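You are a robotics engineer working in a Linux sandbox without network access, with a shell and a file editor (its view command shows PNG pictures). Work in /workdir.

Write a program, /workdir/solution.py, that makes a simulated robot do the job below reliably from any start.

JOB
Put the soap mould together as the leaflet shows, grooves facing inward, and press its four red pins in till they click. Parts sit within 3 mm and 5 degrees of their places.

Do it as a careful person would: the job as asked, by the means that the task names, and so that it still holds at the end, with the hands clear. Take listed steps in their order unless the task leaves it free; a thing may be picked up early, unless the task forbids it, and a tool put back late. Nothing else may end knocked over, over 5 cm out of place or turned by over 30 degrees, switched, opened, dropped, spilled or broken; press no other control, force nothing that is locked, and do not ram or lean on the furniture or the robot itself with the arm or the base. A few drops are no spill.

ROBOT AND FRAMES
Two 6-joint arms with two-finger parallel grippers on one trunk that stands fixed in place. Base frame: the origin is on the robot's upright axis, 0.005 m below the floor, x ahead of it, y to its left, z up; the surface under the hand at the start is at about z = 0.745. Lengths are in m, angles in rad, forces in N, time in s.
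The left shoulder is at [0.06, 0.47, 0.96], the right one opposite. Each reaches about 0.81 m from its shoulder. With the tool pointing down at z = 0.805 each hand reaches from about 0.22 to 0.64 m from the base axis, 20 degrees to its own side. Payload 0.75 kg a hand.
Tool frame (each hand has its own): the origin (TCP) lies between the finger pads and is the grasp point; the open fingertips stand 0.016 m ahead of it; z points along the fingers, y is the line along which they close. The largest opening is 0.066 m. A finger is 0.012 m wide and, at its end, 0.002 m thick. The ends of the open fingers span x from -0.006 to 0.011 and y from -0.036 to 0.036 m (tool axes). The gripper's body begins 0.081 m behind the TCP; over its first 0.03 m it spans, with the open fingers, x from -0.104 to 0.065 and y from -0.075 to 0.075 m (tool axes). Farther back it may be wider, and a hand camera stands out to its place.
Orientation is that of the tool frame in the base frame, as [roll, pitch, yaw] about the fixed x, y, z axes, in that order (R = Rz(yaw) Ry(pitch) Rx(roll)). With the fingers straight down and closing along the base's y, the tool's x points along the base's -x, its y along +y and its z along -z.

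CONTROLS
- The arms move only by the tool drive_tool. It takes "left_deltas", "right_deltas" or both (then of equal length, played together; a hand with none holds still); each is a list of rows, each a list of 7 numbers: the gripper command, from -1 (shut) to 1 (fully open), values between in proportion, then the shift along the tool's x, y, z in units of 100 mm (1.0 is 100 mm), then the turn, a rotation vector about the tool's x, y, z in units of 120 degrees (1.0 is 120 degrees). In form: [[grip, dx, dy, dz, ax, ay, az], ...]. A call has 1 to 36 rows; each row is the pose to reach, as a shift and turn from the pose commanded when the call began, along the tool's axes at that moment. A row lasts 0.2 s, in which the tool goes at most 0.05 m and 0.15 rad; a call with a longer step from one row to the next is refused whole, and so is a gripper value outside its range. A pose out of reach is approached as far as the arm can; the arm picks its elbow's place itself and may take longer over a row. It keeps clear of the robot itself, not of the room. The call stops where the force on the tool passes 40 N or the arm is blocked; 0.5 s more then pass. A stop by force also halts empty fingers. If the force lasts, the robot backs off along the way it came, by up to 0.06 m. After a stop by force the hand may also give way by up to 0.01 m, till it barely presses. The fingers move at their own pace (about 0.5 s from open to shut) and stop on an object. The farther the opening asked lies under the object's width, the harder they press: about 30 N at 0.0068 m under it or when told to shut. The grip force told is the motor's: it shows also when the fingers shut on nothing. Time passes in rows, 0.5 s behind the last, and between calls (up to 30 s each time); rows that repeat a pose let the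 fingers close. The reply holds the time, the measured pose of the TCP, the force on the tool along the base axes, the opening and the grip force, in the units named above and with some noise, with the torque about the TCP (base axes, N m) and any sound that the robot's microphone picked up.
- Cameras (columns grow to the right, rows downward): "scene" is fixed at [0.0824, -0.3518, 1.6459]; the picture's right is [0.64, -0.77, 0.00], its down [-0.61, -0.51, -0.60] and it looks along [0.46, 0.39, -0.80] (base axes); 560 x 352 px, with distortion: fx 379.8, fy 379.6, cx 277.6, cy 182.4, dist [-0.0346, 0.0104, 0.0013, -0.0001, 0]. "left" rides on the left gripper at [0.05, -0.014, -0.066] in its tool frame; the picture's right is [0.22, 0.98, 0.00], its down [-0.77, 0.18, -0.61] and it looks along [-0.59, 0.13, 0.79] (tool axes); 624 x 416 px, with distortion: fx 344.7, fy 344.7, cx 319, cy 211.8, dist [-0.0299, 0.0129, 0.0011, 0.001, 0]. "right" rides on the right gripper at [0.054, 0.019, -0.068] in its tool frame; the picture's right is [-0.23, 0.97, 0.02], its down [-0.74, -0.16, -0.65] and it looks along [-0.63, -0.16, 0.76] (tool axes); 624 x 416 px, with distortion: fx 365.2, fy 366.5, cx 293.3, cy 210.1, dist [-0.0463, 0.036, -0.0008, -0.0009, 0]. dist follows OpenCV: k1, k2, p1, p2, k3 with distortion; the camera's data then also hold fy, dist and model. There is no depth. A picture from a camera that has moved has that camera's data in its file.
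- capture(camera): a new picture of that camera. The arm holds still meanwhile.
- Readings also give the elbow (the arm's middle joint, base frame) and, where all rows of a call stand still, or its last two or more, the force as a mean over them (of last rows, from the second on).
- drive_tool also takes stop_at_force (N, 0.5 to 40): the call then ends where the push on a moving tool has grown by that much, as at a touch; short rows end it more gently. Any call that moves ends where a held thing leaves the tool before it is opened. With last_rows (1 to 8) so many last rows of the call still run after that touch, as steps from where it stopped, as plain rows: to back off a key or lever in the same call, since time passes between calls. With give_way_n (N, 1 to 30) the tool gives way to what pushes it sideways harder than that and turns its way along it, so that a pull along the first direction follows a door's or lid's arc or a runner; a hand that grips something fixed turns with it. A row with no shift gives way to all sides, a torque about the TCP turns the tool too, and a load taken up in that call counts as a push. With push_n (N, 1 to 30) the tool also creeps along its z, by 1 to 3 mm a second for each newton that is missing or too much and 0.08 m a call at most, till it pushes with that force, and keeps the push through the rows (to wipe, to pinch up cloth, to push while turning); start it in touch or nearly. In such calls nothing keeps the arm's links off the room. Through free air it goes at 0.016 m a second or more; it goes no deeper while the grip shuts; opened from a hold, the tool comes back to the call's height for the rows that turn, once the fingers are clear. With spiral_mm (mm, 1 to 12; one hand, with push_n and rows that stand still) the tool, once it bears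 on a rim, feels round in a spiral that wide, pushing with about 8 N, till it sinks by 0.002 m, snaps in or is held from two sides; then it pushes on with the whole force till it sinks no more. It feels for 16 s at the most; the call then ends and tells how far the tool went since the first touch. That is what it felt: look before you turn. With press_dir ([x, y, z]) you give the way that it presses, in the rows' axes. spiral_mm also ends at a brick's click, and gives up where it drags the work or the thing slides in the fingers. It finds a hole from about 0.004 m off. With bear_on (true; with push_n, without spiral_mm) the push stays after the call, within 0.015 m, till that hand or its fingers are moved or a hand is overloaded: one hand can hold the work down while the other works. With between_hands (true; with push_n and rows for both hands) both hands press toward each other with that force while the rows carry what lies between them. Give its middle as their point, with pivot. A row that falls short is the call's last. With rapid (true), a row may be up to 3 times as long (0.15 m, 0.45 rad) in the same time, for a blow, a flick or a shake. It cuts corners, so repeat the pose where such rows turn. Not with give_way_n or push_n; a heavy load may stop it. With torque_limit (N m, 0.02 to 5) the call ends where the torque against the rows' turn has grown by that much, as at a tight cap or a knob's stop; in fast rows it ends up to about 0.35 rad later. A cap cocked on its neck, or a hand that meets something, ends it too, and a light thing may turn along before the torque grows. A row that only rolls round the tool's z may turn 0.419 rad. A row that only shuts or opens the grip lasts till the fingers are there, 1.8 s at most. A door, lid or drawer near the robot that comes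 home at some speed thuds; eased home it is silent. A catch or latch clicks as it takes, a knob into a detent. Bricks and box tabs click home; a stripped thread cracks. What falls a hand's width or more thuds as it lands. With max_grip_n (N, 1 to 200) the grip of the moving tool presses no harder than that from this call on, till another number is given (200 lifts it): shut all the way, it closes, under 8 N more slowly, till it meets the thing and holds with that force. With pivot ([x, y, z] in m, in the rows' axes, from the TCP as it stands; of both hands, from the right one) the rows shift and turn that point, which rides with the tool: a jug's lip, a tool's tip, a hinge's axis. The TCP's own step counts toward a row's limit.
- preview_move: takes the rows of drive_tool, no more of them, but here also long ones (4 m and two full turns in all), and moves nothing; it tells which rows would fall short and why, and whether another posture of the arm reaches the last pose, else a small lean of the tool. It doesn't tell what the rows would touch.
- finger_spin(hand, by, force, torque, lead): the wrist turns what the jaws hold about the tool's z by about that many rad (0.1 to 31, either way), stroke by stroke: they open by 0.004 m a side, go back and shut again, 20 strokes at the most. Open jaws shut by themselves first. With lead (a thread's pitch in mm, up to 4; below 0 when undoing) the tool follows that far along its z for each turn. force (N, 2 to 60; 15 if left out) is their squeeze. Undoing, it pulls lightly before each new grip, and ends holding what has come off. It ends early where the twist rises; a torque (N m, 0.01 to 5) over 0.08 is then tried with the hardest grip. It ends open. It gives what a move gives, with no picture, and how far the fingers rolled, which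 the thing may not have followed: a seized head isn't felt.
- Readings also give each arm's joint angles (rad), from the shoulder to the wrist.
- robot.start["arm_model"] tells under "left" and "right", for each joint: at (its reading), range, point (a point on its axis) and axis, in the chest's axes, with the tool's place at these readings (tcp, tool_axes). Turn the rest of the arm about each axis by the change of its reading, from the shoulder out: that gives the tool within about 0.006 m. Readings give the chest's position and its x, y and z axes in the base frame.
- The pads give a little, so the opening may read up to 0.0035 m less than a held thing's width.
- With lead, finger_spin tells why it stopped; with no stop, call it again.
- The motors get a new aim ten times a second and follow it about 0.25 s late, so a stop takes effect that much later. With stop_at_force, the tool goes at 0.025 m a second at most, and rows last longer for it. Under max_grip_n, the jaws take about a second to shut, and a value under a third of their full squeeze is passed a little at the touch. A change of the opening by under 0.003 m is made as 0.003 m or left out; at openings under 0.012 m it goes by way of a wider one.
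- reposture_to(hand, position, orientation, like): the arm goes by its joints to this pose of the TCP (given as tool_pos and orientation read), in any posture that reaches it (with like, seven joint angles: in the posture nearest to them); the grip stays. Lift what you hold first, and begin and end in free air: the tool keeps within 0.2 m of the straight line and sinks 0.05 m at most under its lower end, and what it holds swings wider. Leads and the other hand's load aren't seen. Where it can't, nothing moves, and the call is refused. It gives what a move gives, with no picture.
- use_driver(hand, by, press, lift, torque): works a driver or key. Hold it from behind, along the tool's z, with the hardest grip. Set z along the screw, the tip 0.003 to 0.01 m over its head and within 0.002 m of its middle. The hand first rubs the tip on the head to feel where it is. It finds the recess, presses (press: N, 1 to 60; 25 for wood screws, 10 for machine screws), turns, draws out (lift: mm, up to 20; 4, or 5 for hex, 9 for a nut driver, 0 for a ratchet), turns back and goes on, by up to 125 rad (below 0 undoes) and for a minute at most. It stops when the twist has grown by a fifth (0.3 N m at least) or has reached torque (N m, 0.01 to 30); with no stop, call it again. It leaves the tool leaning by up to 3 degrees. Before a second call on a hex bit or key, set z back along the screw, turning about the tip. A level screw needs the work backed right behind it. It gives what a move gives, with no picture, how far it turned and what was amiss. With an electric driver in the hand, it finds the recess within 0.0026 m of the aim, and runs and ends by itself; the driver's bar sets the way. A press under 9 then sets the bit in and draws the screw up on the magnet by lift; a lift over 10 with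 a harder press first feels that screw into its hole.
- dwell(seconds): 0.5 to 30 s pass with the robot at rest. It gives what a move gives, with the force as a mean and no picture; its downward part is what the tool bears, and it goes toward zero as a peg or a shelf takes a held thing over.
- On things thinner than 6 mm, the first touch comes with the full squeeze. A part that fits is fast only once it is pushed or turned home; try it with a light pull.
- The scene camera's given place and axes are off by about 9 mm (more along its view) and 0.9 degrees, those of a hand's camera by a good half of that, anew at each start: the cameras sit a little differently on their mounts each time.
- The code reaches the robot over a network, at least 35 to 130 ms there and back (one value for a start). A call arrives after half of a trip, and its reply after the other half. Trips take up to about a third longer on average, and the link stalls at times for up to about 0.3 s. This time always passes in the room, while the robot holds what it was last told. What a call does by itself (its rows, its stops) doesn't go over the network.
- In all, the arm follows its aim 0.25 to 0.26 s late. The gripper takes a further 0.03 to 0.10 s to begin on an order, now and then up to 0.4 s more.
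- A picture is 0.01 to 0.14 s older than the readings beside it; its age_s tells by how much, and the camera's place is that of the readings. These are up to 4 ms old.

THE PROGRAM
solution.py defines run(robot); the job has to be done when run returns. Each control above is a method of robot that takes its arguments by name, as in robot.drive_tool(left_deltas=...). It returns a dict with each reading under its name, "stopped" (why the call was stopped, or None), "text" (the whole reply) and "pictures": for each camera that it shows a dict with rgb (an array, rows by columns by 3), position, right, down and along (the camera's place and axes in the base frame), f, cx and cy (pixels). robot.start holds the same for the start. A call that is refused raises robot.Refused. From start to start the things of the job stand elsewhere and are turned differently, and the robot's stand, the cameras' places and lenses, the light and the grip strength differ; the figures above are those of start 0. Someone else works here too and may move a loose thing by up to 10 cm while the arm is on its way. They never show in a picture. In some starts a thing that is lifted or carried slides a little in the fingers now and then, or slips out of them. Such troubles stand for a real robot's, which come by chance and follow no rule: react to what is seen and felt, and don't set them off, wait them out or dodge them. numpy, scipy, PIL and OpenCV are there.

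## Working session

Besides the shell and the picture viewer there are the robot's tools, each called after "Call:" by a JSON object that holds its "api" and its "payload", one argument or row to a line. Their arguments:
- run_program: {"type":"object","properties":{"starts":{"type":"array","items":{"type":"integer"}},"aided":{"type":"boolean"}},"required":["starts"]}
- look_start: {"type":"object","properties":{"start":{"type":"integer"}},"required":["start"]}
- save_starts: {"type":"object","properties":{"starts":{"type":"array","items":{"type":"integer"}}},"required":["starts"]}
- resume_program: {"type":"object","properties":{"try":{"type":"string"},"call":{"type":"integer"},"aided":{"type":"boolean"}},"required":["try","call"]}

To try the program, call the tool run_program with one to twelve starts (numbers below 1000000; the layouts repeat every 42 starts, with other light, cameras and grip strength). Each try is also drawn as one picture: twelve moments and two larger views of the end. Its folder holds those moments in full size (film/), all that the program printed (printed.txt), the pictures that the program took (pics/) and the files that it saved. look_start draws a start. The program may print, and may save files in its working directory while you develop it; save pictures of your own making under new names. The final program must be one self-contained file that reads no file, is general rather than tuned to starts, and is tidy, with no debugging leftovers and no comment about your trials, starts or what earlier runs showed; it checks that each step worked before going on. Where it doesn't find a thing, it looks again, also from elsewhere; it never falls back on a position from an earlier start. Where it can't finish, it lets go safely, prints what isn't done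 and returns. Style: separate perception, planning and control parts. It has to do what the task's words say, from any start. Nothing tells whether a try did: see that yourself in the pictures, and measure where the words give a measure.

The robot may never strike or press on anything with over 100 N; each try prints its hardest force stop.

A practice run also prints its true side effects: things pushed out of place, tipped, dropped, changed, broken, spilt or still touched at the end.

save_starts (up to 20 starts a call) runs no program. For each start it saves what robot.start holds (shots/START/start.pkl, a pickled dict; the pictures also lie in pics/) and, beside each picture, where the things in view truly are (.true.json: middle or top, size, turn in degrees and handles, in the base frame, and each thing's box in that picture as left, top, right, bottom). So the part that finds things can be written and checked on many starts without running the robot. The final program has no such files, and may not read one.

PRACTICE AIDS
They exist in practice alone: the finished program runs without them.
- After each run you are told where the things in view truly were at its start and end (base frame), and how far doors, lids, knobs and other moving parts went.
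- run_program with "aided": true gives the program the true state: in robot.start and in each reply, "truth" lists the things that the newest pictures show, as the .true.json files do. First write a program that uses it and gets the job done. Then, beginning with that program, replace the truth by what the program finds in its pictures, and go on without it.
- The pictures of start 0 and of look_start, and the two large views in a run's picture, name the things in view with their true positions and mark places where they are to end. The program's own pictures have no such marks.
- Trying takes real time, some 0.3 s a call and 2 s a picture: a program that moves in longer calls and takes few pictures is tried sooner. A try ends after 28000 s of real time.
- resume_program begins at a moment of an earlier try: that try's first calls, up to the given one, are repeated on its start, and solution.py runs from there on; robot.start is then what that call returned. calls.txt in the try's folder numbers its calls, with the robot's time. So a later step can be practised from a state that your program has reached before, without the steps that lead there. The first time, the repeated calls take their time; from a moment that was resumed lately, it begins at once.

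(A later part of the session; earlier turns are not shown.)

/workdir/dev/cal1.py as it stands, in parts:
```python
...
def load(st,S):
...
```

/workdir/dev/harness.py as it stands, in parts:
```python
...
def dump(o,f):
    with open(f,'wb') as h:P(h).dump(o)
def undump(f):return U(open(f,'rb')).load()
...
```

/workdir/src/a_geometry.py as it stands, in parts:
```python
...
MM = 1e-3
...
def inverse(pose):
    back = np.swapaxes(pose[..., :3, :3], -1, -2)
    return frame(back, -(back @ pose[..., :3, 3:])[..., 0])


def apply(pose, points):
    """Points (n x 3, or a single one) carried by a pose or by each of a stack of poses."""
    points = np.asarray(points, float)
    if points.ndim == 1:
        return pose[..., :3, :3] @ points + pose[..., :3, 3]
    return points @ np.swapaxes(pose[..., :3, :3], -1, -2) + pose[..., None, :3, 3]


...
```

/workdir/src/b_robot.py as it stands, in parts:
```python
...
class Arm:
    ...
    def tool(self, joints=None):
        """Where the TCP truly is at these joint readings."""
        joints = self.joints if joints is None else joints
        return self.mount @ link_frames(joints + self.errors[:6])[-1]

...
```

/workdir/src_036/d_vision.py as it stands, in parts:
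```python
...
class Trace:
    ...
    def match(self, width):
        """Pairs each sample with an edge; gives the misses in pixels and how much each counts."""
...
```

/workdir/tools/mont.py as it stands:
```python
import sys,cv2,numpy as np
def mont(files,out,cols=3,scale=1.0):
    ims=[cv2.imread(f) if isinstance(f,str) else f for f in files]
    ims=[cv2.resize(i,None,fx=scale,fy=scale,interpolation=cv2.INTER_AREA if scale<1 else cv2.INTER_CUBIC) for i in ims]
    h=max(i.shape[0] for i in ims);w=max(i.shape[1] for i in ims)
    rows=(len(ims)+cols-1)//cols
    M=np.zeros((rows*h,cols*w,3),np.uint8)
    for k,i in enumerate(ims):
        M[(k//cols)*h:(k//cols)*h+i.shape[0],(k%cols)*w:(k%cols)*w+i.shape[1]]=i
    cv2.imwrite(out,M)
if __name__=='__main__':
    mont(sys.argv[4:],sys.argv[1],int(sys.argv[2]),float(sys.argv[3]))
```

```bash
cd /workdir && export OPENBLAS_NUM_THREADS=1; grep -n "def try_pose" -A16 src/e_*.py; cat > tmp/t5.py <<'E'
exec(open('/workdir/dev/load.py').read())
import re
out=[]
for d in sorted(glob.glob('runs/03[68]_*')):
    cur=None
    for l in open(d+'/notes.txt'):
        w=l.split()
        if len(w)<4 or not w[0].isdigit():continue
        if w[2]=='ROUTE':
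            cur=None
            if w[4]=='pin' and w[5] in('pick','hand'):g=[x for x in w if re.match(r'a\d',x)][0]+('H' if w[5]=='hand' else '')
            if w[4:6]==['pin','fit']:cur=dict(d=d,g=g,side=w[6],calls=[],caught=0,ok=False);out.append(cur)
        if cur and w[2]=='AT':cur['calls'].append(int(w[0]))
        if cur and w[2]=='CAUGHT':cur['caught']+=1
        if cur and 'snap' in l:cur['ok']=True
        if cur and w[2]=='load':cur.setdefault('q',[]).append(float(w[4]));cur['op']=float(w[-1])
def hold(c,k):
    v,p,parts=undump(glob.glob(f"{c['d']}/k_{k:04d}_watch*")[0])[:3];v=v[c['side']=='R']
    return inverse(v.arm.tool(v.joints))@p.pose,p.scale
for c in out:
    H=[hold(c,k) for k in (c['calls'][0],c['calls'][-1])]
    c['y']=[apply(h,[[0,0,.061*s],[0,0,0]])[:,1]/MM for h,s in H];c['s']=H[0][1]
    if c['caught']>1 or abs(c['y'][1][1])>2.5:print(c['d'][5:],c['calls'][0],c['g'],c['side'],'caught',c['caught'],c['ok'],'head,tip y',*c['y'],'q',np.round(c['q'][:4],2),'op %.1f'%(c['op']-19.1*c['s']))
print(len(out),np.std([c['y'][1] for c in out],0),np.percentile([c['q'][2] for c in out],[0,5,25,50,75,100]),np.bincount([c['caught'] for c in out]),np.percentile([c['op']-19.1*c['s'] for c in out],[0,5,50,95,100]))
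pickle.dump(out,open('tmp/pins.pkl','wb'))
E
python tmp/t5.py
```

```text
209:def try_pose(views, parts, scene, covariance, twists=None):
210-    """Fits a guess at the pose of some parts, leaving the views as they are; gives its quality."""
211-    poses, pose = [view.pose for view in views], parts[0].pose
212-    if twists is not None:
213-        move_together(parts, nudge(pose, best_twist(views, parts, scene, twists, pose[:3, 3], 24)))
214-    quality = fit(views, scene, [(parts, covariance)]).quality()
215-    for view, pose in zip(views, poses):
216-        view.pose = pose
217-    return quality
218-
219-
220-def sliding_twists(pose, along, across, yaw, lean=0.0):
221-    """All combinations of some steps along a pose, across it, round it and about a divider's top edge."""
222-    steps = grid(along, across, [0], span(lean, 0.05), [0], yaw)
223-    steps[:, 1] += steps[:, 3] * DIVIDER_HEIGHT * MM
224-    return apply(turn("z", yaw_of(pose)), steps.reshape(-1, 3)).reshape(-1, 6)
225-
036_start21 449 a60d R caught 0 True head,tip y [1.49 2.29] [2.17 3.45] q [0.42 0.43 0.34 0.31] op -1.5
036_start23 456 a60d R caught 0 True head,tip y [0.3  0.75] [0.24 2.73] q [0.47 0.41 0.48 0.47] op -1.4
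036_start26 669 a40u R caught 7 False head,tip y [-3.43 -3.9 ] [-0.35 -6.92] q [0.38 0.39 0.38 0.34] op -1.3
036_start26 820 a40u R caught 7 False head,tip y [-0.57 -7.24] [-0.8  -8.16] q [0.52 0.54 0.52 0.5 ] op -1.3
036_start27 593 a40u L caught 0 True head,tip y [-4.1  -4.52] [-2.65 -3.77] q [0.46 0.44 0.48 0.47] op -1.5
036_start28 681 a48u R caught 2 True head,tip y [-0.23 -1.36] [-0.79 -5.09] q [0.55 0.57 0.42 0.38] op -1.5
038_start146 368 a60u R caught 6 True head,tip y [0.58 0.78] [0.49 0.92] q [0.43 0.43 0.45 0.42] op -1.2
038_start146 694 a48d L caught 0 True head,tip y [-0.5  -0.34] [-0.96 -2.64] q [0.34 0.36 0.37 0.35] op -1.2
038_start148 508 a60d R caught 2 True head,tip y [-0.25  0.04] [0.31 0.26] q [0.4  0.41 0.38 0.3 ] op -1.6
038_start148 625 a48d L caught 1 True head,tip y [-1.61 -2.37] [-1.59 -3.85] q [0.45 0.43 0.43 0.38] op -1.4
038_start156 482 a48d L caught 7 False head,tip y [-2.78 -3.66] [-1.97 -5.2 ] q [0.33 0.32 0.36 0.31] op -1.3
038_start156 633 a48d L caught 5 False head,tip y [-2.81 -6.28] [-4.53 -8.12] q [0.39 0.37 0.36 0.32] op -1.3
88 [0.85 2.1 ] [0.34 0.36 0.42 0.45 0.5  0.65] [71 10  2  0  0  1  1  3] [-2.4  -1.66 -1.43 -1.17 -1.12]
```

```bash
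cd /workdir && ls && wc -l src/*.py && ls runs | tail -30 && cat tools/build.py
```

```text
dev
pics
runs
shots
solution.py
src
src_029
src_035
src_036
start0
tmp
tools
   118 src/a_geometry.py
   135 src/b_robot.py
   374 src/c_parts.py
   310 src/d_vision.py
   438 src/e_finding.py
   189 src/f_tracking.py
   182 src/g_planning.py
   556 src/h_routes.py
   236 src/i_driver.py
   443 src/j_skills.py
   193 src/k_job.py
  3174 total
034_start92
034_start94
034_start96
034_start99
035_start96
036_start20
036_start21
036_start22
036_start23
036_start24
036_start25
036_start26
036_start27
036_start28
036_start29
036_start30
036_start31
037_start28
038_start146
038_start147
038_start148
038_start149
038_start150
038_start151
038_start152
038_start153
038_start154
038_start155
038_start156
038_start157
"""build.py final | [resume=ck.pkl] [action=file.py]"""
import sys,glob,re
src='\n\n'.join(open(f).read() for f in sorted(glob.glob('/workdir/src/[a-z]_*.py')))
if 'final' in sys.argv:
    src=''.join(l for l in src.splitlines(True) if '#DBG' not in l)
else:
    o=dict(a.split('=') for a in sys.argv[1:]);o={k:v if k=='stop' else glob.glob('/workdir/'+v)[0] for k,v in o.items()};print(o)
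    src+=f'''

import sys;sys.path.insert(0,'/workdir/dev');import harness
from harness import note,checkpoint,keep
cv2.setNumThreads(1)
_run=run
def run(robot):harness.main(robot,globals(),_run,**{o!r})
'''
compile(src,'solution.py','exec')
open('/workdir/solution.py','w').write(src);print(len(src.splitlines()),'lines')
import ast,builtins,dis,types
tree=ast.parse(src);g={}
if 'final' in sys.argv:exec(compile(src,'s','exec'),g)
else:exec(compile(src.split('\nimport sys;')[0],'s','exec'),g);g.update(dict.fromkeys('note checkpoint keep harness _run sys'.split()))
def walk(c):
    for i in dis.get_instructions(c):
        if i.opname=='LOAD_GLOBAL' and i.argval not in g and not hasattr(builtins,i.argval):print('UNDEFINED',i.argval,c.co_name)
    for k in c.co_consts:
        if isinstance(k,types.CodeType):walk(k)
walk(compile(src,'s','exec'))
N=list(ast.walk(tree))
defined={n.attr for n in N if isinstance(n,ast.Attribute) and isinstance(n.ctx,ast.Store)}|{n.name for n in N if isinstance(n,ast.FunctionDef)}|{n.target.id for n in N if isinstance(n,ast.AnnAssign)}|{'softness'}
for n in N:
    if isinstance(n,ast.Attribute) and ast.unparse(n.value).split('.')[-1] in('self','bench','driver','skills','arm','part','pin','view','step') and n.attr not in defined:print('NO ATTR',ast.unparse(n),n.lineno)
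used={n.id for n in N if isinstance(n,ast.Name) and isinstance(n.ctx,ast.Load)}|{n.attr for n in N if isinstance(n,ast.Attribute) and isinstance(n.ctx,ast.Load)}
un=[k for k in list(g)+list(defined) if k not in used and not k.startswith('_') and k not in('run','sys')]
if un:print('UNUSED',sorted(set(un)))
```

```bash
cd /workdir && cat src/a_*.py src/b_*.py src/c_*.py
```

```text
"""Assembles the soap mould: long walls, short walls, pins, long dividers, short dividers.

Both arms are first calibrated on pictures of the mould's base. One hand then carries each part,
by way of the table or of the other hand where reach demands it, while the free hand's camera
watches it into its place.

Sections: geometry, models, perception, planning, control, and the job itself.
"""
import itertools
from contextlib import suppress
from dataclasses import dataclass

import cv2
import numpy as np
from scipy.optimize import least_squares, linear_sum_assignment
from scipy.spatial.transform import Rotation

MM = 1e-3
DEG = np.pi / 180
SIDES = ("left", "right")


class Setback(Exception):
    """A step did not work out; the caller may look again and retry."""


# ==================================================================================================
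# Geometry: poses are 4 x 4 matrices; a twist is a shift and a rotation vector along the base axes
# ==================================================================================================

def frame(rotation=np.eye(3), position=(0, 0, 0)):
    rotation, position = np.asarray(rotation), np.asarray(position)
    pose = np.zeros(np.broadcast_shapes(rotation.shape[:-2], position.shape[:-1]) + (4, 4))
    pose[..., :3, :3], pose[..., :3, 3], pose[..., 3, 3] = rotation, position, 1
    return pose


def shift(x=0.0, y=0.0, z=0.0):
    return frame(position=np.stack(np.broadcast_arrays(x, y, z), -1))


def turn(axis, angle):
    i, j = {"x": (1, 2), "y": (2, 0), "z": (0, 1)}[axis]
    pose = np.zeros(np.shape(angle) + (4, 4)) + np.eye(4)
    pose[..., i, i] = pose[..., j, j] = np.cos(angle)
    pose[..., j, i], pose[..., i, j] = np.sin(angle), -np.sin(angle)
    return pose


def inverse(pose):
    back = np.swapaxes(pose[..., :3, :3], -1, -2)
    return frame(back, -(back @ pose[..., :3, 3:])[..., 0])


def apply(pose, points):
    """Points (n x 3, or a single one) carried by a pose or by each of a stack of poses."""
    points = np.asarray(points, float)
    if points.ndim == 1:
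        return pose[..., :3, :3] @ points + pose[..., :3, 3]
    return points @ np.swapaxes(pose[..., :3, :3], -1, -2) + pose[..., None, :3, 3]


def nudge(pose, twist):
    """The pose shifted, and turned about its own origin, by a twist."""
    twist = np.asarray(twist, float)
    spin = Rotation.from_rotvec(twist[..., 3:]).as_matrix()
    return frame(spin @ pose[..., :3, :3], pose[..., :3, 3] + twist[..., :3])


def offset(pose, origin):
    """The twist that nudges origin to pose."""
    spin = Rotation.from_matrix(pose[..., :3, :3] @ np.swapaxes(origin[..., :3, :3], -1, -2))
    return np.concatenate([pose[..., :3, 3] - origin[..., :3, 3], spin.as_rotvec()], -1)


def length(vectors):
    return np.linalg.norm(vectors, axis=-1)


def unit(vectors):
    return vectors / (length(vectors)[..., None] + 1e-12)


def grid(*axes):
    """All combinations of the given values, one to a row."""
    return np.stack(np.meshgrid(*axes, indexing="ij"), -1).reshape(-1, len(axes))


def span(reach, step):
    """Evenly spaced values from -reach to reach, with 0 among them."""
    count = int(round(reach / step))
    return np.arange(-count, count + 1) * step


def yaw_of(pose):
    return np.arctan2(pose[..., 1, 0], pose[..., 0, 0])


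def batches(count, size):
    """Slices by which to work through long arrays in little memory."""
    return [slice(start, start + size) for start in range(0, count, size)]


def box_distance(points, low, high):
    """Signed distance of points from an axis-aligned box."""
    beyond = np.maximum(low - points, points - high)
    x, y, z = beyond[..., 0], beyond[..., 1], beyond[..., 2]
    outside = np.sqrt(np.maximum(x, 0) ** 2 + np.maximum(y, 0) ** 2 + np.maximum(z, 0) ** 2)
    return outside + np.minimum(np.maximum(np.maximum(x, y), z), 0)


def box_entry(origin, rays, low, high):
    """How far rays go till they enter an axis-aligned box (inf if never), and the same per axis."""
    a, b = (low - origin) / rays, (high - origin) / rays
    near, far = np.minimum(a, b), np.maximum(a, b)
    enter = np.maximum(np.maximum(near[..., 0], near[..., 1]), near[..., 2])
    leave = np.minimum(np.minimum(far[..., 0], far[..., 1]), far[..., 2])
    return np.where((enter < leave) & (leave > 0), enter, np.inf), near
# ==================================================================================================
# Models: the arms and hands
# ==================================================================================================

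SHOULDER = {"left": (0.06, 0.47, 0.96), "right": (0.06, -0.47, 0.96)}
UPPER_ARM, ELBOW_CRANK, FOREARM, WRIST_TO_TCP = 0.30585, 0.19595, 0.3, 0.1998
JOINT_LOW = np.array([-1.9, -1.0, 0.48, -2.4, 0.28, -2.97])  # well off the ends and singularities
JOINT_HIGH = np.array([1.9, 1.2, 2.6, 2.4, 2.12, 2.97])
REST = np.array([0, -0.4, 2.15, 0, 1.3, 0])  # a posture out of the way
PLATFORM = np.array([[-1, -1, 0], [0.175, 1, 0.82]])  # kept free round the robot's body
POST_RADIUS = 0.08  # likewise round the post under each shoulder
FINGERTIP = 0.016  # ahead of the TCP
FULL_OPENING, EMPTY_OPENING = 0.066, 0.0009

# Expected size of the errors that calibration finds: joint zeros, shoulder mount, camera mount.
ERROR_SPREAD = np.array([0.012] * 3 + [0.035] * 3 + [0.005, 0.005, 0.002, 0.004, 0.004]
                        + [0.005] * 3 + [0.005] * 3)

# Cross-sections of a finger: z, half width, inner face, outer face (from the edge of the opening).
FINGER = np.array([[16, 6, 0, 2.2], [0, 12, 1.2, 7.5], [-20, 20, 2.8, 14], [-42, 29, 4.5, 21],
                   [-55, 28, 5.5, 25], [-62, 20, 5.5, 25], [-73, 20, 5.5, 25]]) * MM
FINGER_BALLS = np.array([[0, 2, 10, 8], [0, 4, -1, 12], [0, 7, -15, 17], [-10, 11, -34, 18],
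                         [10, 11, -34, 18], [0, 14, -58, 26]]) * MM
# Balls (x, y, z, radius) round the gripper's rail, its motor, the wrist and the spare camera.
HAND_BALLS = np.array(
    [[x, y, -85, 19] for x in (-14, 12) for y in (-62, -37, -12, 12, 37, 62)]
    + [[-14, 0, -116, 32], [0, 0, -155, 42], [0, 0, -200, 40], [-55, 0, -125, 18]]
    + [[x, y, z, 17] for x, z in ((-103, -112), (-82, -121)) for y in (-11, 11)]) * MM


def link_frames(joints):
    """The frames of the six joints and of the TCP, from the shoulder."""
    q = np.moveaxis(np.asarray(joints), -1, 0)
    steps = (turn("z", q[0]), turn("y", q[1] + ELBOW_CRANK),
             shift(z=UPPER_ARM) @ turn("y", q[2] - ELBOW_CRANK), shift(z=FOREARM) @ turn("z", q[3]),
             turn("y", q[4]), turn("z", q[5]), shift(z=WRIST_TO_TCP))
    return list(itertools.accumulate(steps, np.matmul))


def solve_joints(tcp):
    """Elbow-up joint angles for TCP poses from the shoulder; the arm is straight where too short."""
    wrist = tcp[..., :3, 3] - WRIST_TO_TCP * tcp[..., :3, 2]
    x, y, z = np.moveaxis(wrist, -1, 0)
    cosine = (x * x + y * y + z * z - UPPER_ARM ** 2 - FOREARM ** 2) / (2 * UPPER_ARM * FOREARM)
    waist, bend = np.arctan2(y, x), np.arccos(np.clip(cosine, -1, 1))
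    lean = (np.arctan2(np.hypot(x, y), z)
            - np.arctan2(FOREARM * np.sin(bend), UPPER_ARM + FOREARM * np.cos(bend)))
    rest = turn("y", -lean - bend) @ turn("z", -waist) @ tcp
    return np.stack([waist, lean - ELBOW_CRANK, bend + ELBOW_CRANK,
                     np.arctan2(rest[..., 1, 2], rest[..., 0, 2]),
                     np.arccos(np.clip(rest[..., 2, 2], -1, 1)),
                     np.arctan2(rest[..., 2, 1], -rest[..., 2, 0])], -1)


def joint_margin(joints):
    """How far the tightest joint lies inside its working range."""
    return np.minimum(joints - JOINT_LOW, JOINT_HIGH - joints).min(-1)


def finger_points(opening, heights):
    """Points on the edges of the two fingers (2 x n x 3) at these heights along the tool's z."""
    half, inner, outer = (np.interp(-heights, -FINGER[:, 0], FINGER[:, k]) for k in (1, 2, 3))
    points = np.concatenate([np.c_[x, y + opening / 2, heights]
                             for x in (-half, half) for y in (inner, outer)])
    return np.array([points, points * [1, -1, 1]])


class Arm:
    """What is known of one arm: its calibration and its present posture."""

    def __init__(self, side, eye, picture):
        self.side, self.nominal_eye = side, eye
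        self.picture = picture  # any one from its camera, for the lens's data
        self.tint = 0.0  # how much redder than usual the mat looks in that camera
        self.joints = np.zeros(6)
        self.opening = FULL_OPENING
        self.load, self.hold = None, np.eye(4)  # the part in the hand, and its pose from the TCP
        self.failures = 0  # setbacks with the present grasp
        self.lookout = np.zeros(3)  # from where its camera last watched the other hand
        self.set_errors(np.zeros(len(ERROR_SPREAD)))

    @property
    def rest(self):
        """The posture out of the way, turned a little inward."""
        return REST - [0.15 * np.sign(SHOULDER[self.side][1]), 0, 0, 0, 0, 0]

    def set_errors(self, errors):
        self.errors = errors
        self.mount = nudge(shift(*SHOULDER[self.side]), np.r_[errors[6:11], 0])
        self.eye = nudge(self.nominal_eye, errors[11:])

    def tool(self, joints=None):
        """Where the TCP truly is at these joint readings."""
        joints = self.joints if joints is None else joints
        return self.mount @ link_frames(joints + self.errors[:6])[-1]

    def reported(self, joints):
        """Where the robot itself takes the TCP to be."""
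        return shift(*SHOULDER[self.side]) @ link_frames(joints)[-1]

    def camera(self, joints=None):
        return self.tool(joints) @ self.eye

    def solve(self, tool):
        return solve_joints(inverse(self.mount) @ tool) - self.errors[:6]

    def jacobian(self, point):
        """The twist (6 x 6, about a point) that each joint gives in the present posture."""
        links = self.mount @ np.array(link_frames(self.joints + self.errors[:6])[:6])
        axes = links[range(6), :3, [2, 1, 1, 2, 1, 2]]
        return np.c_[np.cross(axes, point - links[:, :3, 3]), axes].T

    def hand_balls(self, opening):
        """Balls (x, y, z, radius) round the hand, in the tool's frame; the fingers' come first."""
        fingers = FINGER_BALLS + [0, opening / 2, 0, 0]
        camera = np.r_[apply(self.eye, [0, 0, -0.012]), 0.016]
        return np.vstack([fingers, fingers * [1, -1, 1, 1], camera, HAND_BALLS])

    def clears(self, part, grasps):
        """For which grasps, given in the part's frame, the hand's body stays off the part."""
        body = self.hand_balls(0)[2 * len(FINGER_BALLS):]
        return (part.distance(apply(part.pose @ grasps, body[:, :3])) - body[:, 3]).min(1) > 0.004

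    def balls(self, joints=None, opening=None, loaded=False):
        """Centres and radii of coarse balls round the whole arm, in one posture or in many."""
        joints = self.joints if joints is None else joints
        hand = self.hand_balls(self.opening if opening is None else opening)
        if loaded and self.load:
            load = self.load.balls()
            hand = np.r_[hand, np.c_[apply(self.hold, load[:, :3]), load[:, 3]]]
        links = link_frames(joints + self.errors[:6])
        forearm = np.outer(np.linspace(0, 0.85 * FOREARM, 7), [0, 0, 1])
        centres = np.concatenate([apply(self.mount @ links[-1], hand[:, :3]),
                                  apply(self.mount @ links[2], forearm)], -2)
        return centres, np.r_[hand[:, 3], [0.045] * len(forearm)]
# ==================================================================================================
# Models: the kit. Measures are in mm; all of them scale together by a factor that is measured.
# A flat part has x along it, z up and its origin under its middle; a wall's grooves face +y.
# A pin has its origin at its point and z toward its head.
# ==================================================================================================

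BOARD, LINER = (287.4, 222.3, 16.75), (212.0, 148.6, 3.9)
CORNER_X, CORNER_Y = 114.0, 82.3  # the pins' holes
WALL_THICKNESS, WALL_HEIGHT = 15.3, 41.8
NOTCH_WIDTH, NOTCH_DEPTH = 17.15, 21.5
NOTCH_PLAY, LINER_PLAY = 0.9, 0.35  # from its place, how far a wall may shift in a notch or to the liner
GROOVE_WIDTH, GROOVE_DEPTH = 4.4, 3.83
LONG_GROOVES, SHORT_GROOVES = (-64.5, -21.5, 21.5, 64.5), (-25.4, 25.4)
DIVIDER_THICKNESS, DIVIDER_HEIGHT, SLOT_WIDTH, SLOT_DEPTH = 3.0, 36.9, 3.6, 19.3
PIN_LENGTH, PIN_RADIUS, HEAD_LENGTH, HEAD_RADIUS = 70.0, 3.55, 18.3, 9.55
RIM, LAP, SHAFT = BOARD[2] + WALL_HEIGHT, WALL_HEIGHT - NOTCH_DEPTH, PIN_LENGTH - HEAD_LENGTH
PIN_SLOPE = (HEAD_RADIUS - PIN_RADIUS) / SHAFT  # of a pin that lies flat
PIN_RIMS = ((1.8, 0.0, "steel", -90, -20),  # radius, z, material, how the faces below and above it slope
            (9.2, 52.0, "red", -90, 0), (9.55, 67.0, "red", 0, 45), (6.6, 70.0, "red", 45, 90))
BLOCK, HOLDER = (172.3, 34.3, 32.0), (176.3, 95.6, 18.6)
HOLDER_FLOOR = 8.8
LEAFLET, LEAFLET_LEAN = (460.0, 30.0, 350.0), 33 * DEG  # generous: it is only to be kept clear of

# The colours by which edges are told; the block is darker, but shows against its own shadow.
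COLOURS = {"mat": (95, 140, 105), "wall": (230, 170, 105), "board": (185, 128, 90),
           "white": (235, 235, 232), "blue": (95, 160, 215), "red": (220, 50, 60),
           "steel": (190, 185, 180), "block": (235, 175, 135), "holder": (80, 60, 52),
           "hole": (45, 30, 20)}
MATERIAL = {name: index for index, name in enumerate(COLOURS)}
UNPAINTED = -1


def edge_samples(points, tangents, weight, paint=UNPAINTED):
    """Rows of point, tangent, weight, and the material that is known to lie on the left."""
    rows = np.empty((len(points), 8))
    rows[:, :3], rows[:, 3:6], rows[:, 6], rows[:, 7] = points * MM, tangents, weight, paint
    return rows


def circle(count):
    """Radial and tangential unit vectors round the z axis."""
    spokes = turn("z", np.arange(count) * 2 * np.pi / count)
    return spokes[:, :3, 0], spokes[:, :3, 1]


class Shape:
    """A rigid shape: boxes that fill it, and sample points on its edges."""
    softness = 0.0  # how blurred its edges look

    def __init__(self):
        self.boxes = np.empty((0, 2, 3))
        self.materials = np.empty(0, int)
        self.samples = np.empty((0, 8))

    @property
    def material(self):
        return list(COLOURS)[self.materials[0]]

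    def outline(self, eye):
        """The edge samples that may show from this point of view."""
        return self.samples

    def add_box(self, low, high, material):
        self.boxes = np.concatenate([self.boxes, np.array([[low, high]]) * MM])
        self.materials = np.append(self.materials, MATERIAL[material])
        self.low, self.high = self.boxes[:, 0].min(0), self.boxes[:, 1].max(0)

    def add_edge(self, start, end, weight, trim):
        size, along = length(end - start), unit(end - start)
        trim = min(trim, size / 2)
        count = max(1, round((size - 2 * trim) / (1.2 if size < 6 else 2 if size < 20 else 4)))
< truncated lines 325-330 >
...ATERIAL["hole"]) for c in centres]
        self.samples = np.vstack([self.samples, *rims])
        return self

    def add_solid(self, size, material, cuts=(), floor=0.0, trim=1.0, top=1.0, foot=0.3, upright=1.0):
        """A block less some box-shaped cuts; top, foot and upright weigh its kinds of edges."""
        low = np.array([-size[0] / 2, -size[1] / 2, floor])
        bounds = np.clip(np.reshape([(low, low + size), *cuts], (-1, 3)), low, low + size)
        planes = [np.unique(column) for column in bounds.T]
        middles = np.stack(np.meshgrid(*[(p[1:] + p[:-1]) / 2 for p in planes], indexing="ij"), -1)
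        filled = np.ones(middles.shape[:3], bool)
        for cut_low, cut_high in cuts:
            filled &= ~((middles > cut_low) & (middles < cut_high)).all(-1)
        for i, layer in enumerate(filled):
            j, k = np.nonzero(layer)
            self.add_box((planes[0][i], planes[1][j.min()], planes[2][k.min()]),
                         (planes[0][i + 1], planes[1][j.max() + 1], planes[2][k.max() + 1]), material)
        for axis in range(3):
            cells = np.moveaxis(np.pad(filled, 1), axis, 2).astype(int)
            convex = cells[1:, 1:] + cells[:-1, 1:] + cells[1:, :-1] + cells[:-1, :-1] == 1
            ends = np.argwhere(np.diff(convex, axis=2))
            ends = np.insert(ends[:, :2], axis, ends[:, 2], axis=1)
            for start, end in np.stack([planes[k][ends[:, k]] for k in range(3)], -1).reshape(-1, 2, 3):
                weight = upright if axis == 2 else foot if start[2] == floor else top
                if weight:
                    self.add_edge(start, end, weight, trim)
        return self


class PinShape(Shape):
    """A round pin, whose outline depends on the point of view."""
    softness = 0.8 * MM

    def __init__(self):
        super().__init__()
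        neck, head = PIN_LENGTH - HEAD_LENGTH, 0.95 * HEAD_RADIUS
        self.add_box((-PIN_RADIUS, -PIN_RADIUS, 0), (PIN_RADIUS, PIN_RADIUS, neck), "steel")
        self.add_box((-head, -head, neck), (head, head, PIN_LENGTH), "red")

    def outline(self, eye):
        eye, neck, up = eye / MM, PIN_LENGTH - HEAD_LENGTH, np.array([0, 0, 1.0])
        facing, rows = unit(eye * [1, 1, 0]), []
        for sign in (-1, 1):
            aside = sign * np.cross(up, facing)
            shaft = PIN_RADIUS * aside + np.outer(np.arange(6, neck - 1, 1.5), up)
            to_head, rays = (neck + HEAD_LENGTH / 2) * up - shaft, unit(eye - shaft)
            clear = length(np.cross(to_head, rays)) > 1.3 * HEAD_RADIUS
            rows.append(edge_samples(shaft[clear], sign * up, 0.5, MATERIAL["steel"]))
            flank = HEAD_RADIUS * aside + np.outer(np.arange(neck + 2, PIN_LENGTH - 3.5, 1.2), up)
            rows.append(edge_samples(flank, sign * up, 1.0, MATERIAL["red"]))
        for radius, height, material, *slopes in PIN_RIMS:
            radial, tangent = circle(int(8 + 3.4 * radius))
            rim = radius * radial + height * up
            lower, upper = (((np.cos(slope) * radial + np.sin(slope) * up) * (eye - rim)).sum(1) > 0
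                            for slope in np.radians(slopes))
            shows = (lower != upper) & ((height > neck + 2) | (radial @ facing > -0.9))
            way = np.where(upper, 1, -1)[shows, None]
            rows.append(edge_samples(rim[shows], way * tangent[shows], 1.0, MATERIAL[material]))
        return np.vstack(rows)


def wall_shape(size, corner, grooves, notch_up):
    cuts = [((x - GROOVE_WIDTH / 2, WALL_THICKNESS / 2 - GROOVE_DEPTH, -1),
             (x + GROOVE_WIDTH / 2, 99, 99)) for x in grooves]
    bottom, top = (WALL_HEIGHT - NOTCH_DEPTH, 99) if notch_up else (-1, NOTCH_DEPTH)
    cuts += [((x - NOTCH_WIDTH / 2, -99, bottom), (x + NOTCH_WIDTH / 2, 99, top))
             for x in (-corner, corner)]
    shape = Shape().add_solid((size, WALL_THICKNESS, WALL_HEIGHT), "wall", cuts)
    return shape.add_holes(grid((-corner, corner), [0], [bottom if notch_up else WALL_HEIGHT]), 4.3)


def divider_shape(size, material, slots, slots_up):
    bottom, top = (DIVIDER_HEIGHT - SLOT_DEPTH, 99) if slots_up else (-1, SLOT_DEPTH)
    cuts = [((x - SLOT_WIDTH / 2, -99, bottom), (x + SLOT_WIDTH / 2, 99, top)) for x in slots]
    return Shape().add_solid((size, DIVIDER_THICKNESS, DIVIDER_HEIGHT), material, cuts)


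SHAPES = {
    "base": Shape().add_solid(BOARD, "board", trim=8, top=0.6, foot=0.25, upright=0)
                   .add_solid(LINER, "white", floor=BOARD[2], trim=3, foot=0, upright=0)
                   .add_holes(grid((-CORNER_X, CORNER_X), (-CORNER_Y, CORNER_Y), [BOARD[2]]), 4.0),
    "long wall": wall_shape(270.0, CORNER_X, LONG_GROOVES, True),
    "short wall": wall_shape(206.5, CORNER_Y, SHORT_GROOVES, False),
    "long divider": divider_shape(218.2, "white", LONG_GROOVES, True),
    "short divider": divider_shape(154.9, "blue", SHORT_GROOVES, False),
    "pin": PinShape(),
    "block": Shape().add_solid(BLOCK, "block", trim=4, foot=0.6, upright=0.8)
                    .add_holes(grid(LONG_GROOVES, [0], [BLOCK[2]]), 4.15),
    "holder": Shape().add_solid(HOLDER, "holder", trim=4, top=0.5, foot=0.15, upright=0),
    "leaflet": Shape().add_solid(LEAFLET, "white", top=0, foot=0, upright=0),
}


def seat(x, y, z, degrees=0):
    return shift(x * MM, y * MM, z * MM) @ turn("z", degrees * DEG)


# Where the parts belong on the base, in the leaflet's order. The base's +y points away from the robot.
SEATS = {
    "long wall": [seat(0, CORNER_Y, BOARD[2], 180), seat(0, -CORNER_Y, BOARD[2])],
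    "short wall": [seat(CORNER_X, 0, BOARD[2], 90), seat(-CORNER_X, 0, BOARD[2], -90)],
    "pin": [seat(x, y, RIM - SHAFT) for y in (CORNER_Y, -CORNER_Y) for x in (-CORNER_X, CORNER_X)],
    "long divider": [seat(0, y, RIM - DIVIDER_HEIGHT) for y in SHORT_GROOVES[::-1]],
    "short divider": [seat(x, 0, RIM - DIVIDER_HEIGHT, 90) for x in LONG_GROOVES],
}
# The heights over its seat at which each kind has to slip into, or past, the parts of another kind.
GATES = {
    "long wall": ((LINER[2], "base"),),
    "short wall": ((WALL_HEIGHT, "long wall"), (LAP, "long wall"), (LINER[2], "base")),
    "pin": ((SHAFT, "short wall"),),
    "long divider": ((DIVIDER_HEIGHT, "short wall"),),
    "short divider": ((DIVIDER_HEIGHT, "long wall"), (DIVIDER_HEIGHT - SLOT_DEPTH, "long divider")),
}


class Part:
    """One thing on the table, where it is believed to be."""

    def __init__(self, kind, pose, scale, seat=None, askew=False):
        self.kind, self.pose, self.scale = kind, pose, scale
        self.askew = askew  # whether it may be leaning on something
        self.seat = seat  # its index in SEATS once it is in the mould
        self.checked = False  # whether it has been seen to sit there properly
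        self.quality = 1.0  # of the fit by which it was found
        self.pushes = 0  # that it has had to make it drop home

    @property
    def shape(self):
        return SHAPES[self.kind]

    @property
    def size(self):
        return (self.shape.high - self.shape.low) * self.scale

    @property
    def middle(self):
        return apply(self.pose, [0, 0, self.size[2] / 2])

    @property
    def top(self):
        return apply(self.pose, [0, 0, self.size[2]])

    @property
    def corners(self):
        return apply(self.pose, grid(*zip(self.shape.low, self.shape.high)) * self.scale)

    @property
    def marks(self):
        """The points, in its own frame, by which its place is judged: the leading ones, then its top."""
        x, _, z = self.size
        ends = [[0, 0, 0]] if self.kind == "pin" else [[-x / 2, 0, 0], [x / 2, 0, 0]]
        return np.array(ends + [[0, 0, z]])

    def balls(self):
        """Balls (x, y, z, radius) that roughly fill the part, in its own frame."""
        x, y, z = self.size
        if self.kind == "pin":
            shaft = [[0, 0, h, PIN_RADIUS] for h in range(3, 52, 8)]
            head = [0, 0, PIN_LENGTH - HEAD_LENGTH / 2, HEAD_RADIUS]
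            return np.array(shaft + [head]) * MM * self.scale
        radius = min(y, z) / 2
        rows = [np.linspace(radius, side - radius, int((side - 2 * radius) / 0.014 + 1.9))
                for side in (x, y, z)]
        return grid(*rows, [radius]) - [x / 2, y / 2, 0, 0]

    def gap_to(self, other):
        balls = self.balls()
        return (other.distance(apply(self.pose, balls[:, :3])) - balls[:, 3]).min()

    def overhangs(self, other):
        centres = apply(inverse(other.pose) @ self.pose, self.balls()[:, :3])
        return (np.abs(centres[:, :2]) < other.size[:2] / 2).all(1).any()

    def distance(self, points):
        """Signed distance of points from the part, leaving out its notches and grooves."""
        local = apply(inverse(self.pose), points) / self.scale
        shape = self.shape
        boxes = shape.boxes if len(shape.boxes) <= 2 else [(shape.low, shape.high)]
        return np.minimum.reduce([box_distance(local, *box) for box in boxes]) * self.scale


class Bench:
    """The robot's arms, the table and the things on it."""

    def __init__(self, arms, table):
        self.arms, self.table = arms, table
        self.base, self.parts = None, []
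        self.homes = {}  # the base and the block as they stood before they were moved
        self.outline = np.empty((0, 2))  # of the table's top
        self.fence = np.array([0.2, -0.98, 0]), 0.62  # a wary guess at the room's wall, till it is seen
        self.setbacks, self.dice = 0, np.random.default_rng(0)

    def other(self, arm):
        return self.arms[arm is self.arms[0]]

    @property
    def mould(self):
        return [self.base] + [part for part in self.parts if part.seat is not None]

    @property
    def resting(self):
        return [part for part in self.parts if all(part is not arm.load for arm in self.arms)]

    @property
    def loose(self):
        return [part for part in self.resting if part.seat is None and part.kind not in ("base", "leaflet")]

    @property
    def strays(self):
        """The loose parts that lie on the base, in the way."""
        return [part for part in self.loose if part.kind in SEATS and part.overhangs(self.base)]

    @property
    def open_seats(self):
        taken = [(part.kind, part.seat) for part in self.parts if part.checked]
        return [(kind, k) for kind in SEATS for k in range(len(SEATS[kind])) if (kind, k) not in taken]

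    @property
    def due_seats(self):
        """The open seats whose turn it is."""
        return [seat for seat in self.open_seats if seat[0] == self.open_seats[0][0]]

    def whim(self, count):
        """Random costs, growing with the setbacks in a row, so that a plan that failed isn't repeated."""
        return self.setbacks * self.dice.random(count)

    def inset(self, point):
        """How far a point lies inside the table's outline."""
        return cv2.pointPolygonTest(self.outline, (float(point[0]), float(point[1])), True)

    def insets(self, part, poses):
        """How far a part would lie inside the table's outline in each of some poses."""
        return np.array([min(map(self.inset, marks)) for marks in apply(poses, part.marks)])

    def seat_pose(self, kind, index):
        local = SEATS[kind][index]
        return self.base.pose @ frame(local[:3, :3], local[:3, 3] * self.base.scale)

    def misses(self, part):
        """How far a seated part's marks are off their places, along the seat's axes."""
        return apply(inverse(self.seat_pose(part.kind, part.seat)) @ part.pose, part.marks) - part.marks

    def sits(self, part):
        """Whether a seated part is near enough its place; all but bare long walls are held in it if down."""
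        bare = part.kind == "long wall" and self.is_free(part)
        limits = (5, 5, 2.4) if not bare else (2.2, 3.6, 2.4) if part.checked else (1.6, 2.6, 2.4)
        misses = self.misses(part) / MM
        return (np.c_[np.abs(misses[:, :2]), misses[:, 2]] < limits).all()

    def is_free(self, part):
        """Whether a seated part could be taken out again."""
        covered = any(mate == part.kind for other in self.mould[1:] for _, mate in GATES[other.kind])
        return not covered and part.kind != "pin"

    def judge(self, part):
        """Counts a part that has been measured in its seat as done, as yet to be pushed, or as loose."""
        note("PLACED", part.kind, part.seat, self.sits(part), self.misses(part) / MM)  #DBG
        if part.kind == "pin":
            *aside, height = self.misses(part)[0] / MM
            stays = length(aside) < 5
            part.checked = stays and height < (2.5 if part.checked else 1.0)
        else:
            part.checked = self.sits(part) or not self.is_free(part)
            lodged = (np.abs(self.misses(part)) < np.array([14, 16, LAP + 7]) * MM).all()
            stays = part.checked or lodged and part.kind == "short wall"
        part.seat = part.seat if stays else None

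    def crossings(self, kind, index, gate):
        """Where a seat meets the parts at one of its gates: the points as they should be and as they are."""
        seat, (height, mate_kind), pairs = self.seat_pose(kind, index), gate, []
        if mate_kind == "base":
            reach = np.abs(SEATS[kind][index][:3, 0]) @ LINER / 2
            return np.array([apply(seat, grid((-reach, reach), [0], [height]) * MM * self.base.scale)] * 2)
        for mate in self.mould[1:]:
            home = self.seat_pose(mate.kind, mate.seat)
            along, across, up = apply(inverse(home) @ seat, [0, 0, height * MM * mate.scale])
            if mate.kind == mate_kind and (kind != "pin" or abs(across) < 0.01):
                pairs.append([apply(pose, [along, 0, up]) for pose in (home, mate.pose)])
        return np.swapaxes(pairs, 0, 1)

    def berth(self, kind, index, gate):
        """A seat's pose, moved with the parts that it meets at one of its gates."""
        points = self.crossings(kind, index, gate)[..., :2]
        (proper, actual), lines = points.mean(1), (points[:, -1] - points[:, 0]) @ [1, 1j]
        motion = shift(*actual) @ turn("z", np.angle(lines[1] * lines[0].conj())) @ shift(*-proper)
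        return motion @ self.seat_pose(kind, index)

    def clearance(self, centres, radii, ignore=(), table=True):
        """How far each set of balls stays from the furniture and the resting things."""
        gaps = np.minimum(centres[..., 2] - self.table if table else 1.0, box_distance(centres, *PLATFORM))
        gaps = np.minimum(gaps, self.fence[1] - centres @ self.fence[0])
        for part in self.resting:
            if part not in ignore:
                low, high = part.corners.min(0) - 0.08, part.corners.max(0) + 0.08
                near = (centres[..., 2] < high[2]) & (centres[..., 0] > low[0])
                near &= (centres[..., 1] > low[1]) & (centres[..., 1] < high[1])
                gaps[near] = np.minimum(gaps[near], part.distance(centres[near]))
        return (gaps - radii).min(-1)
```

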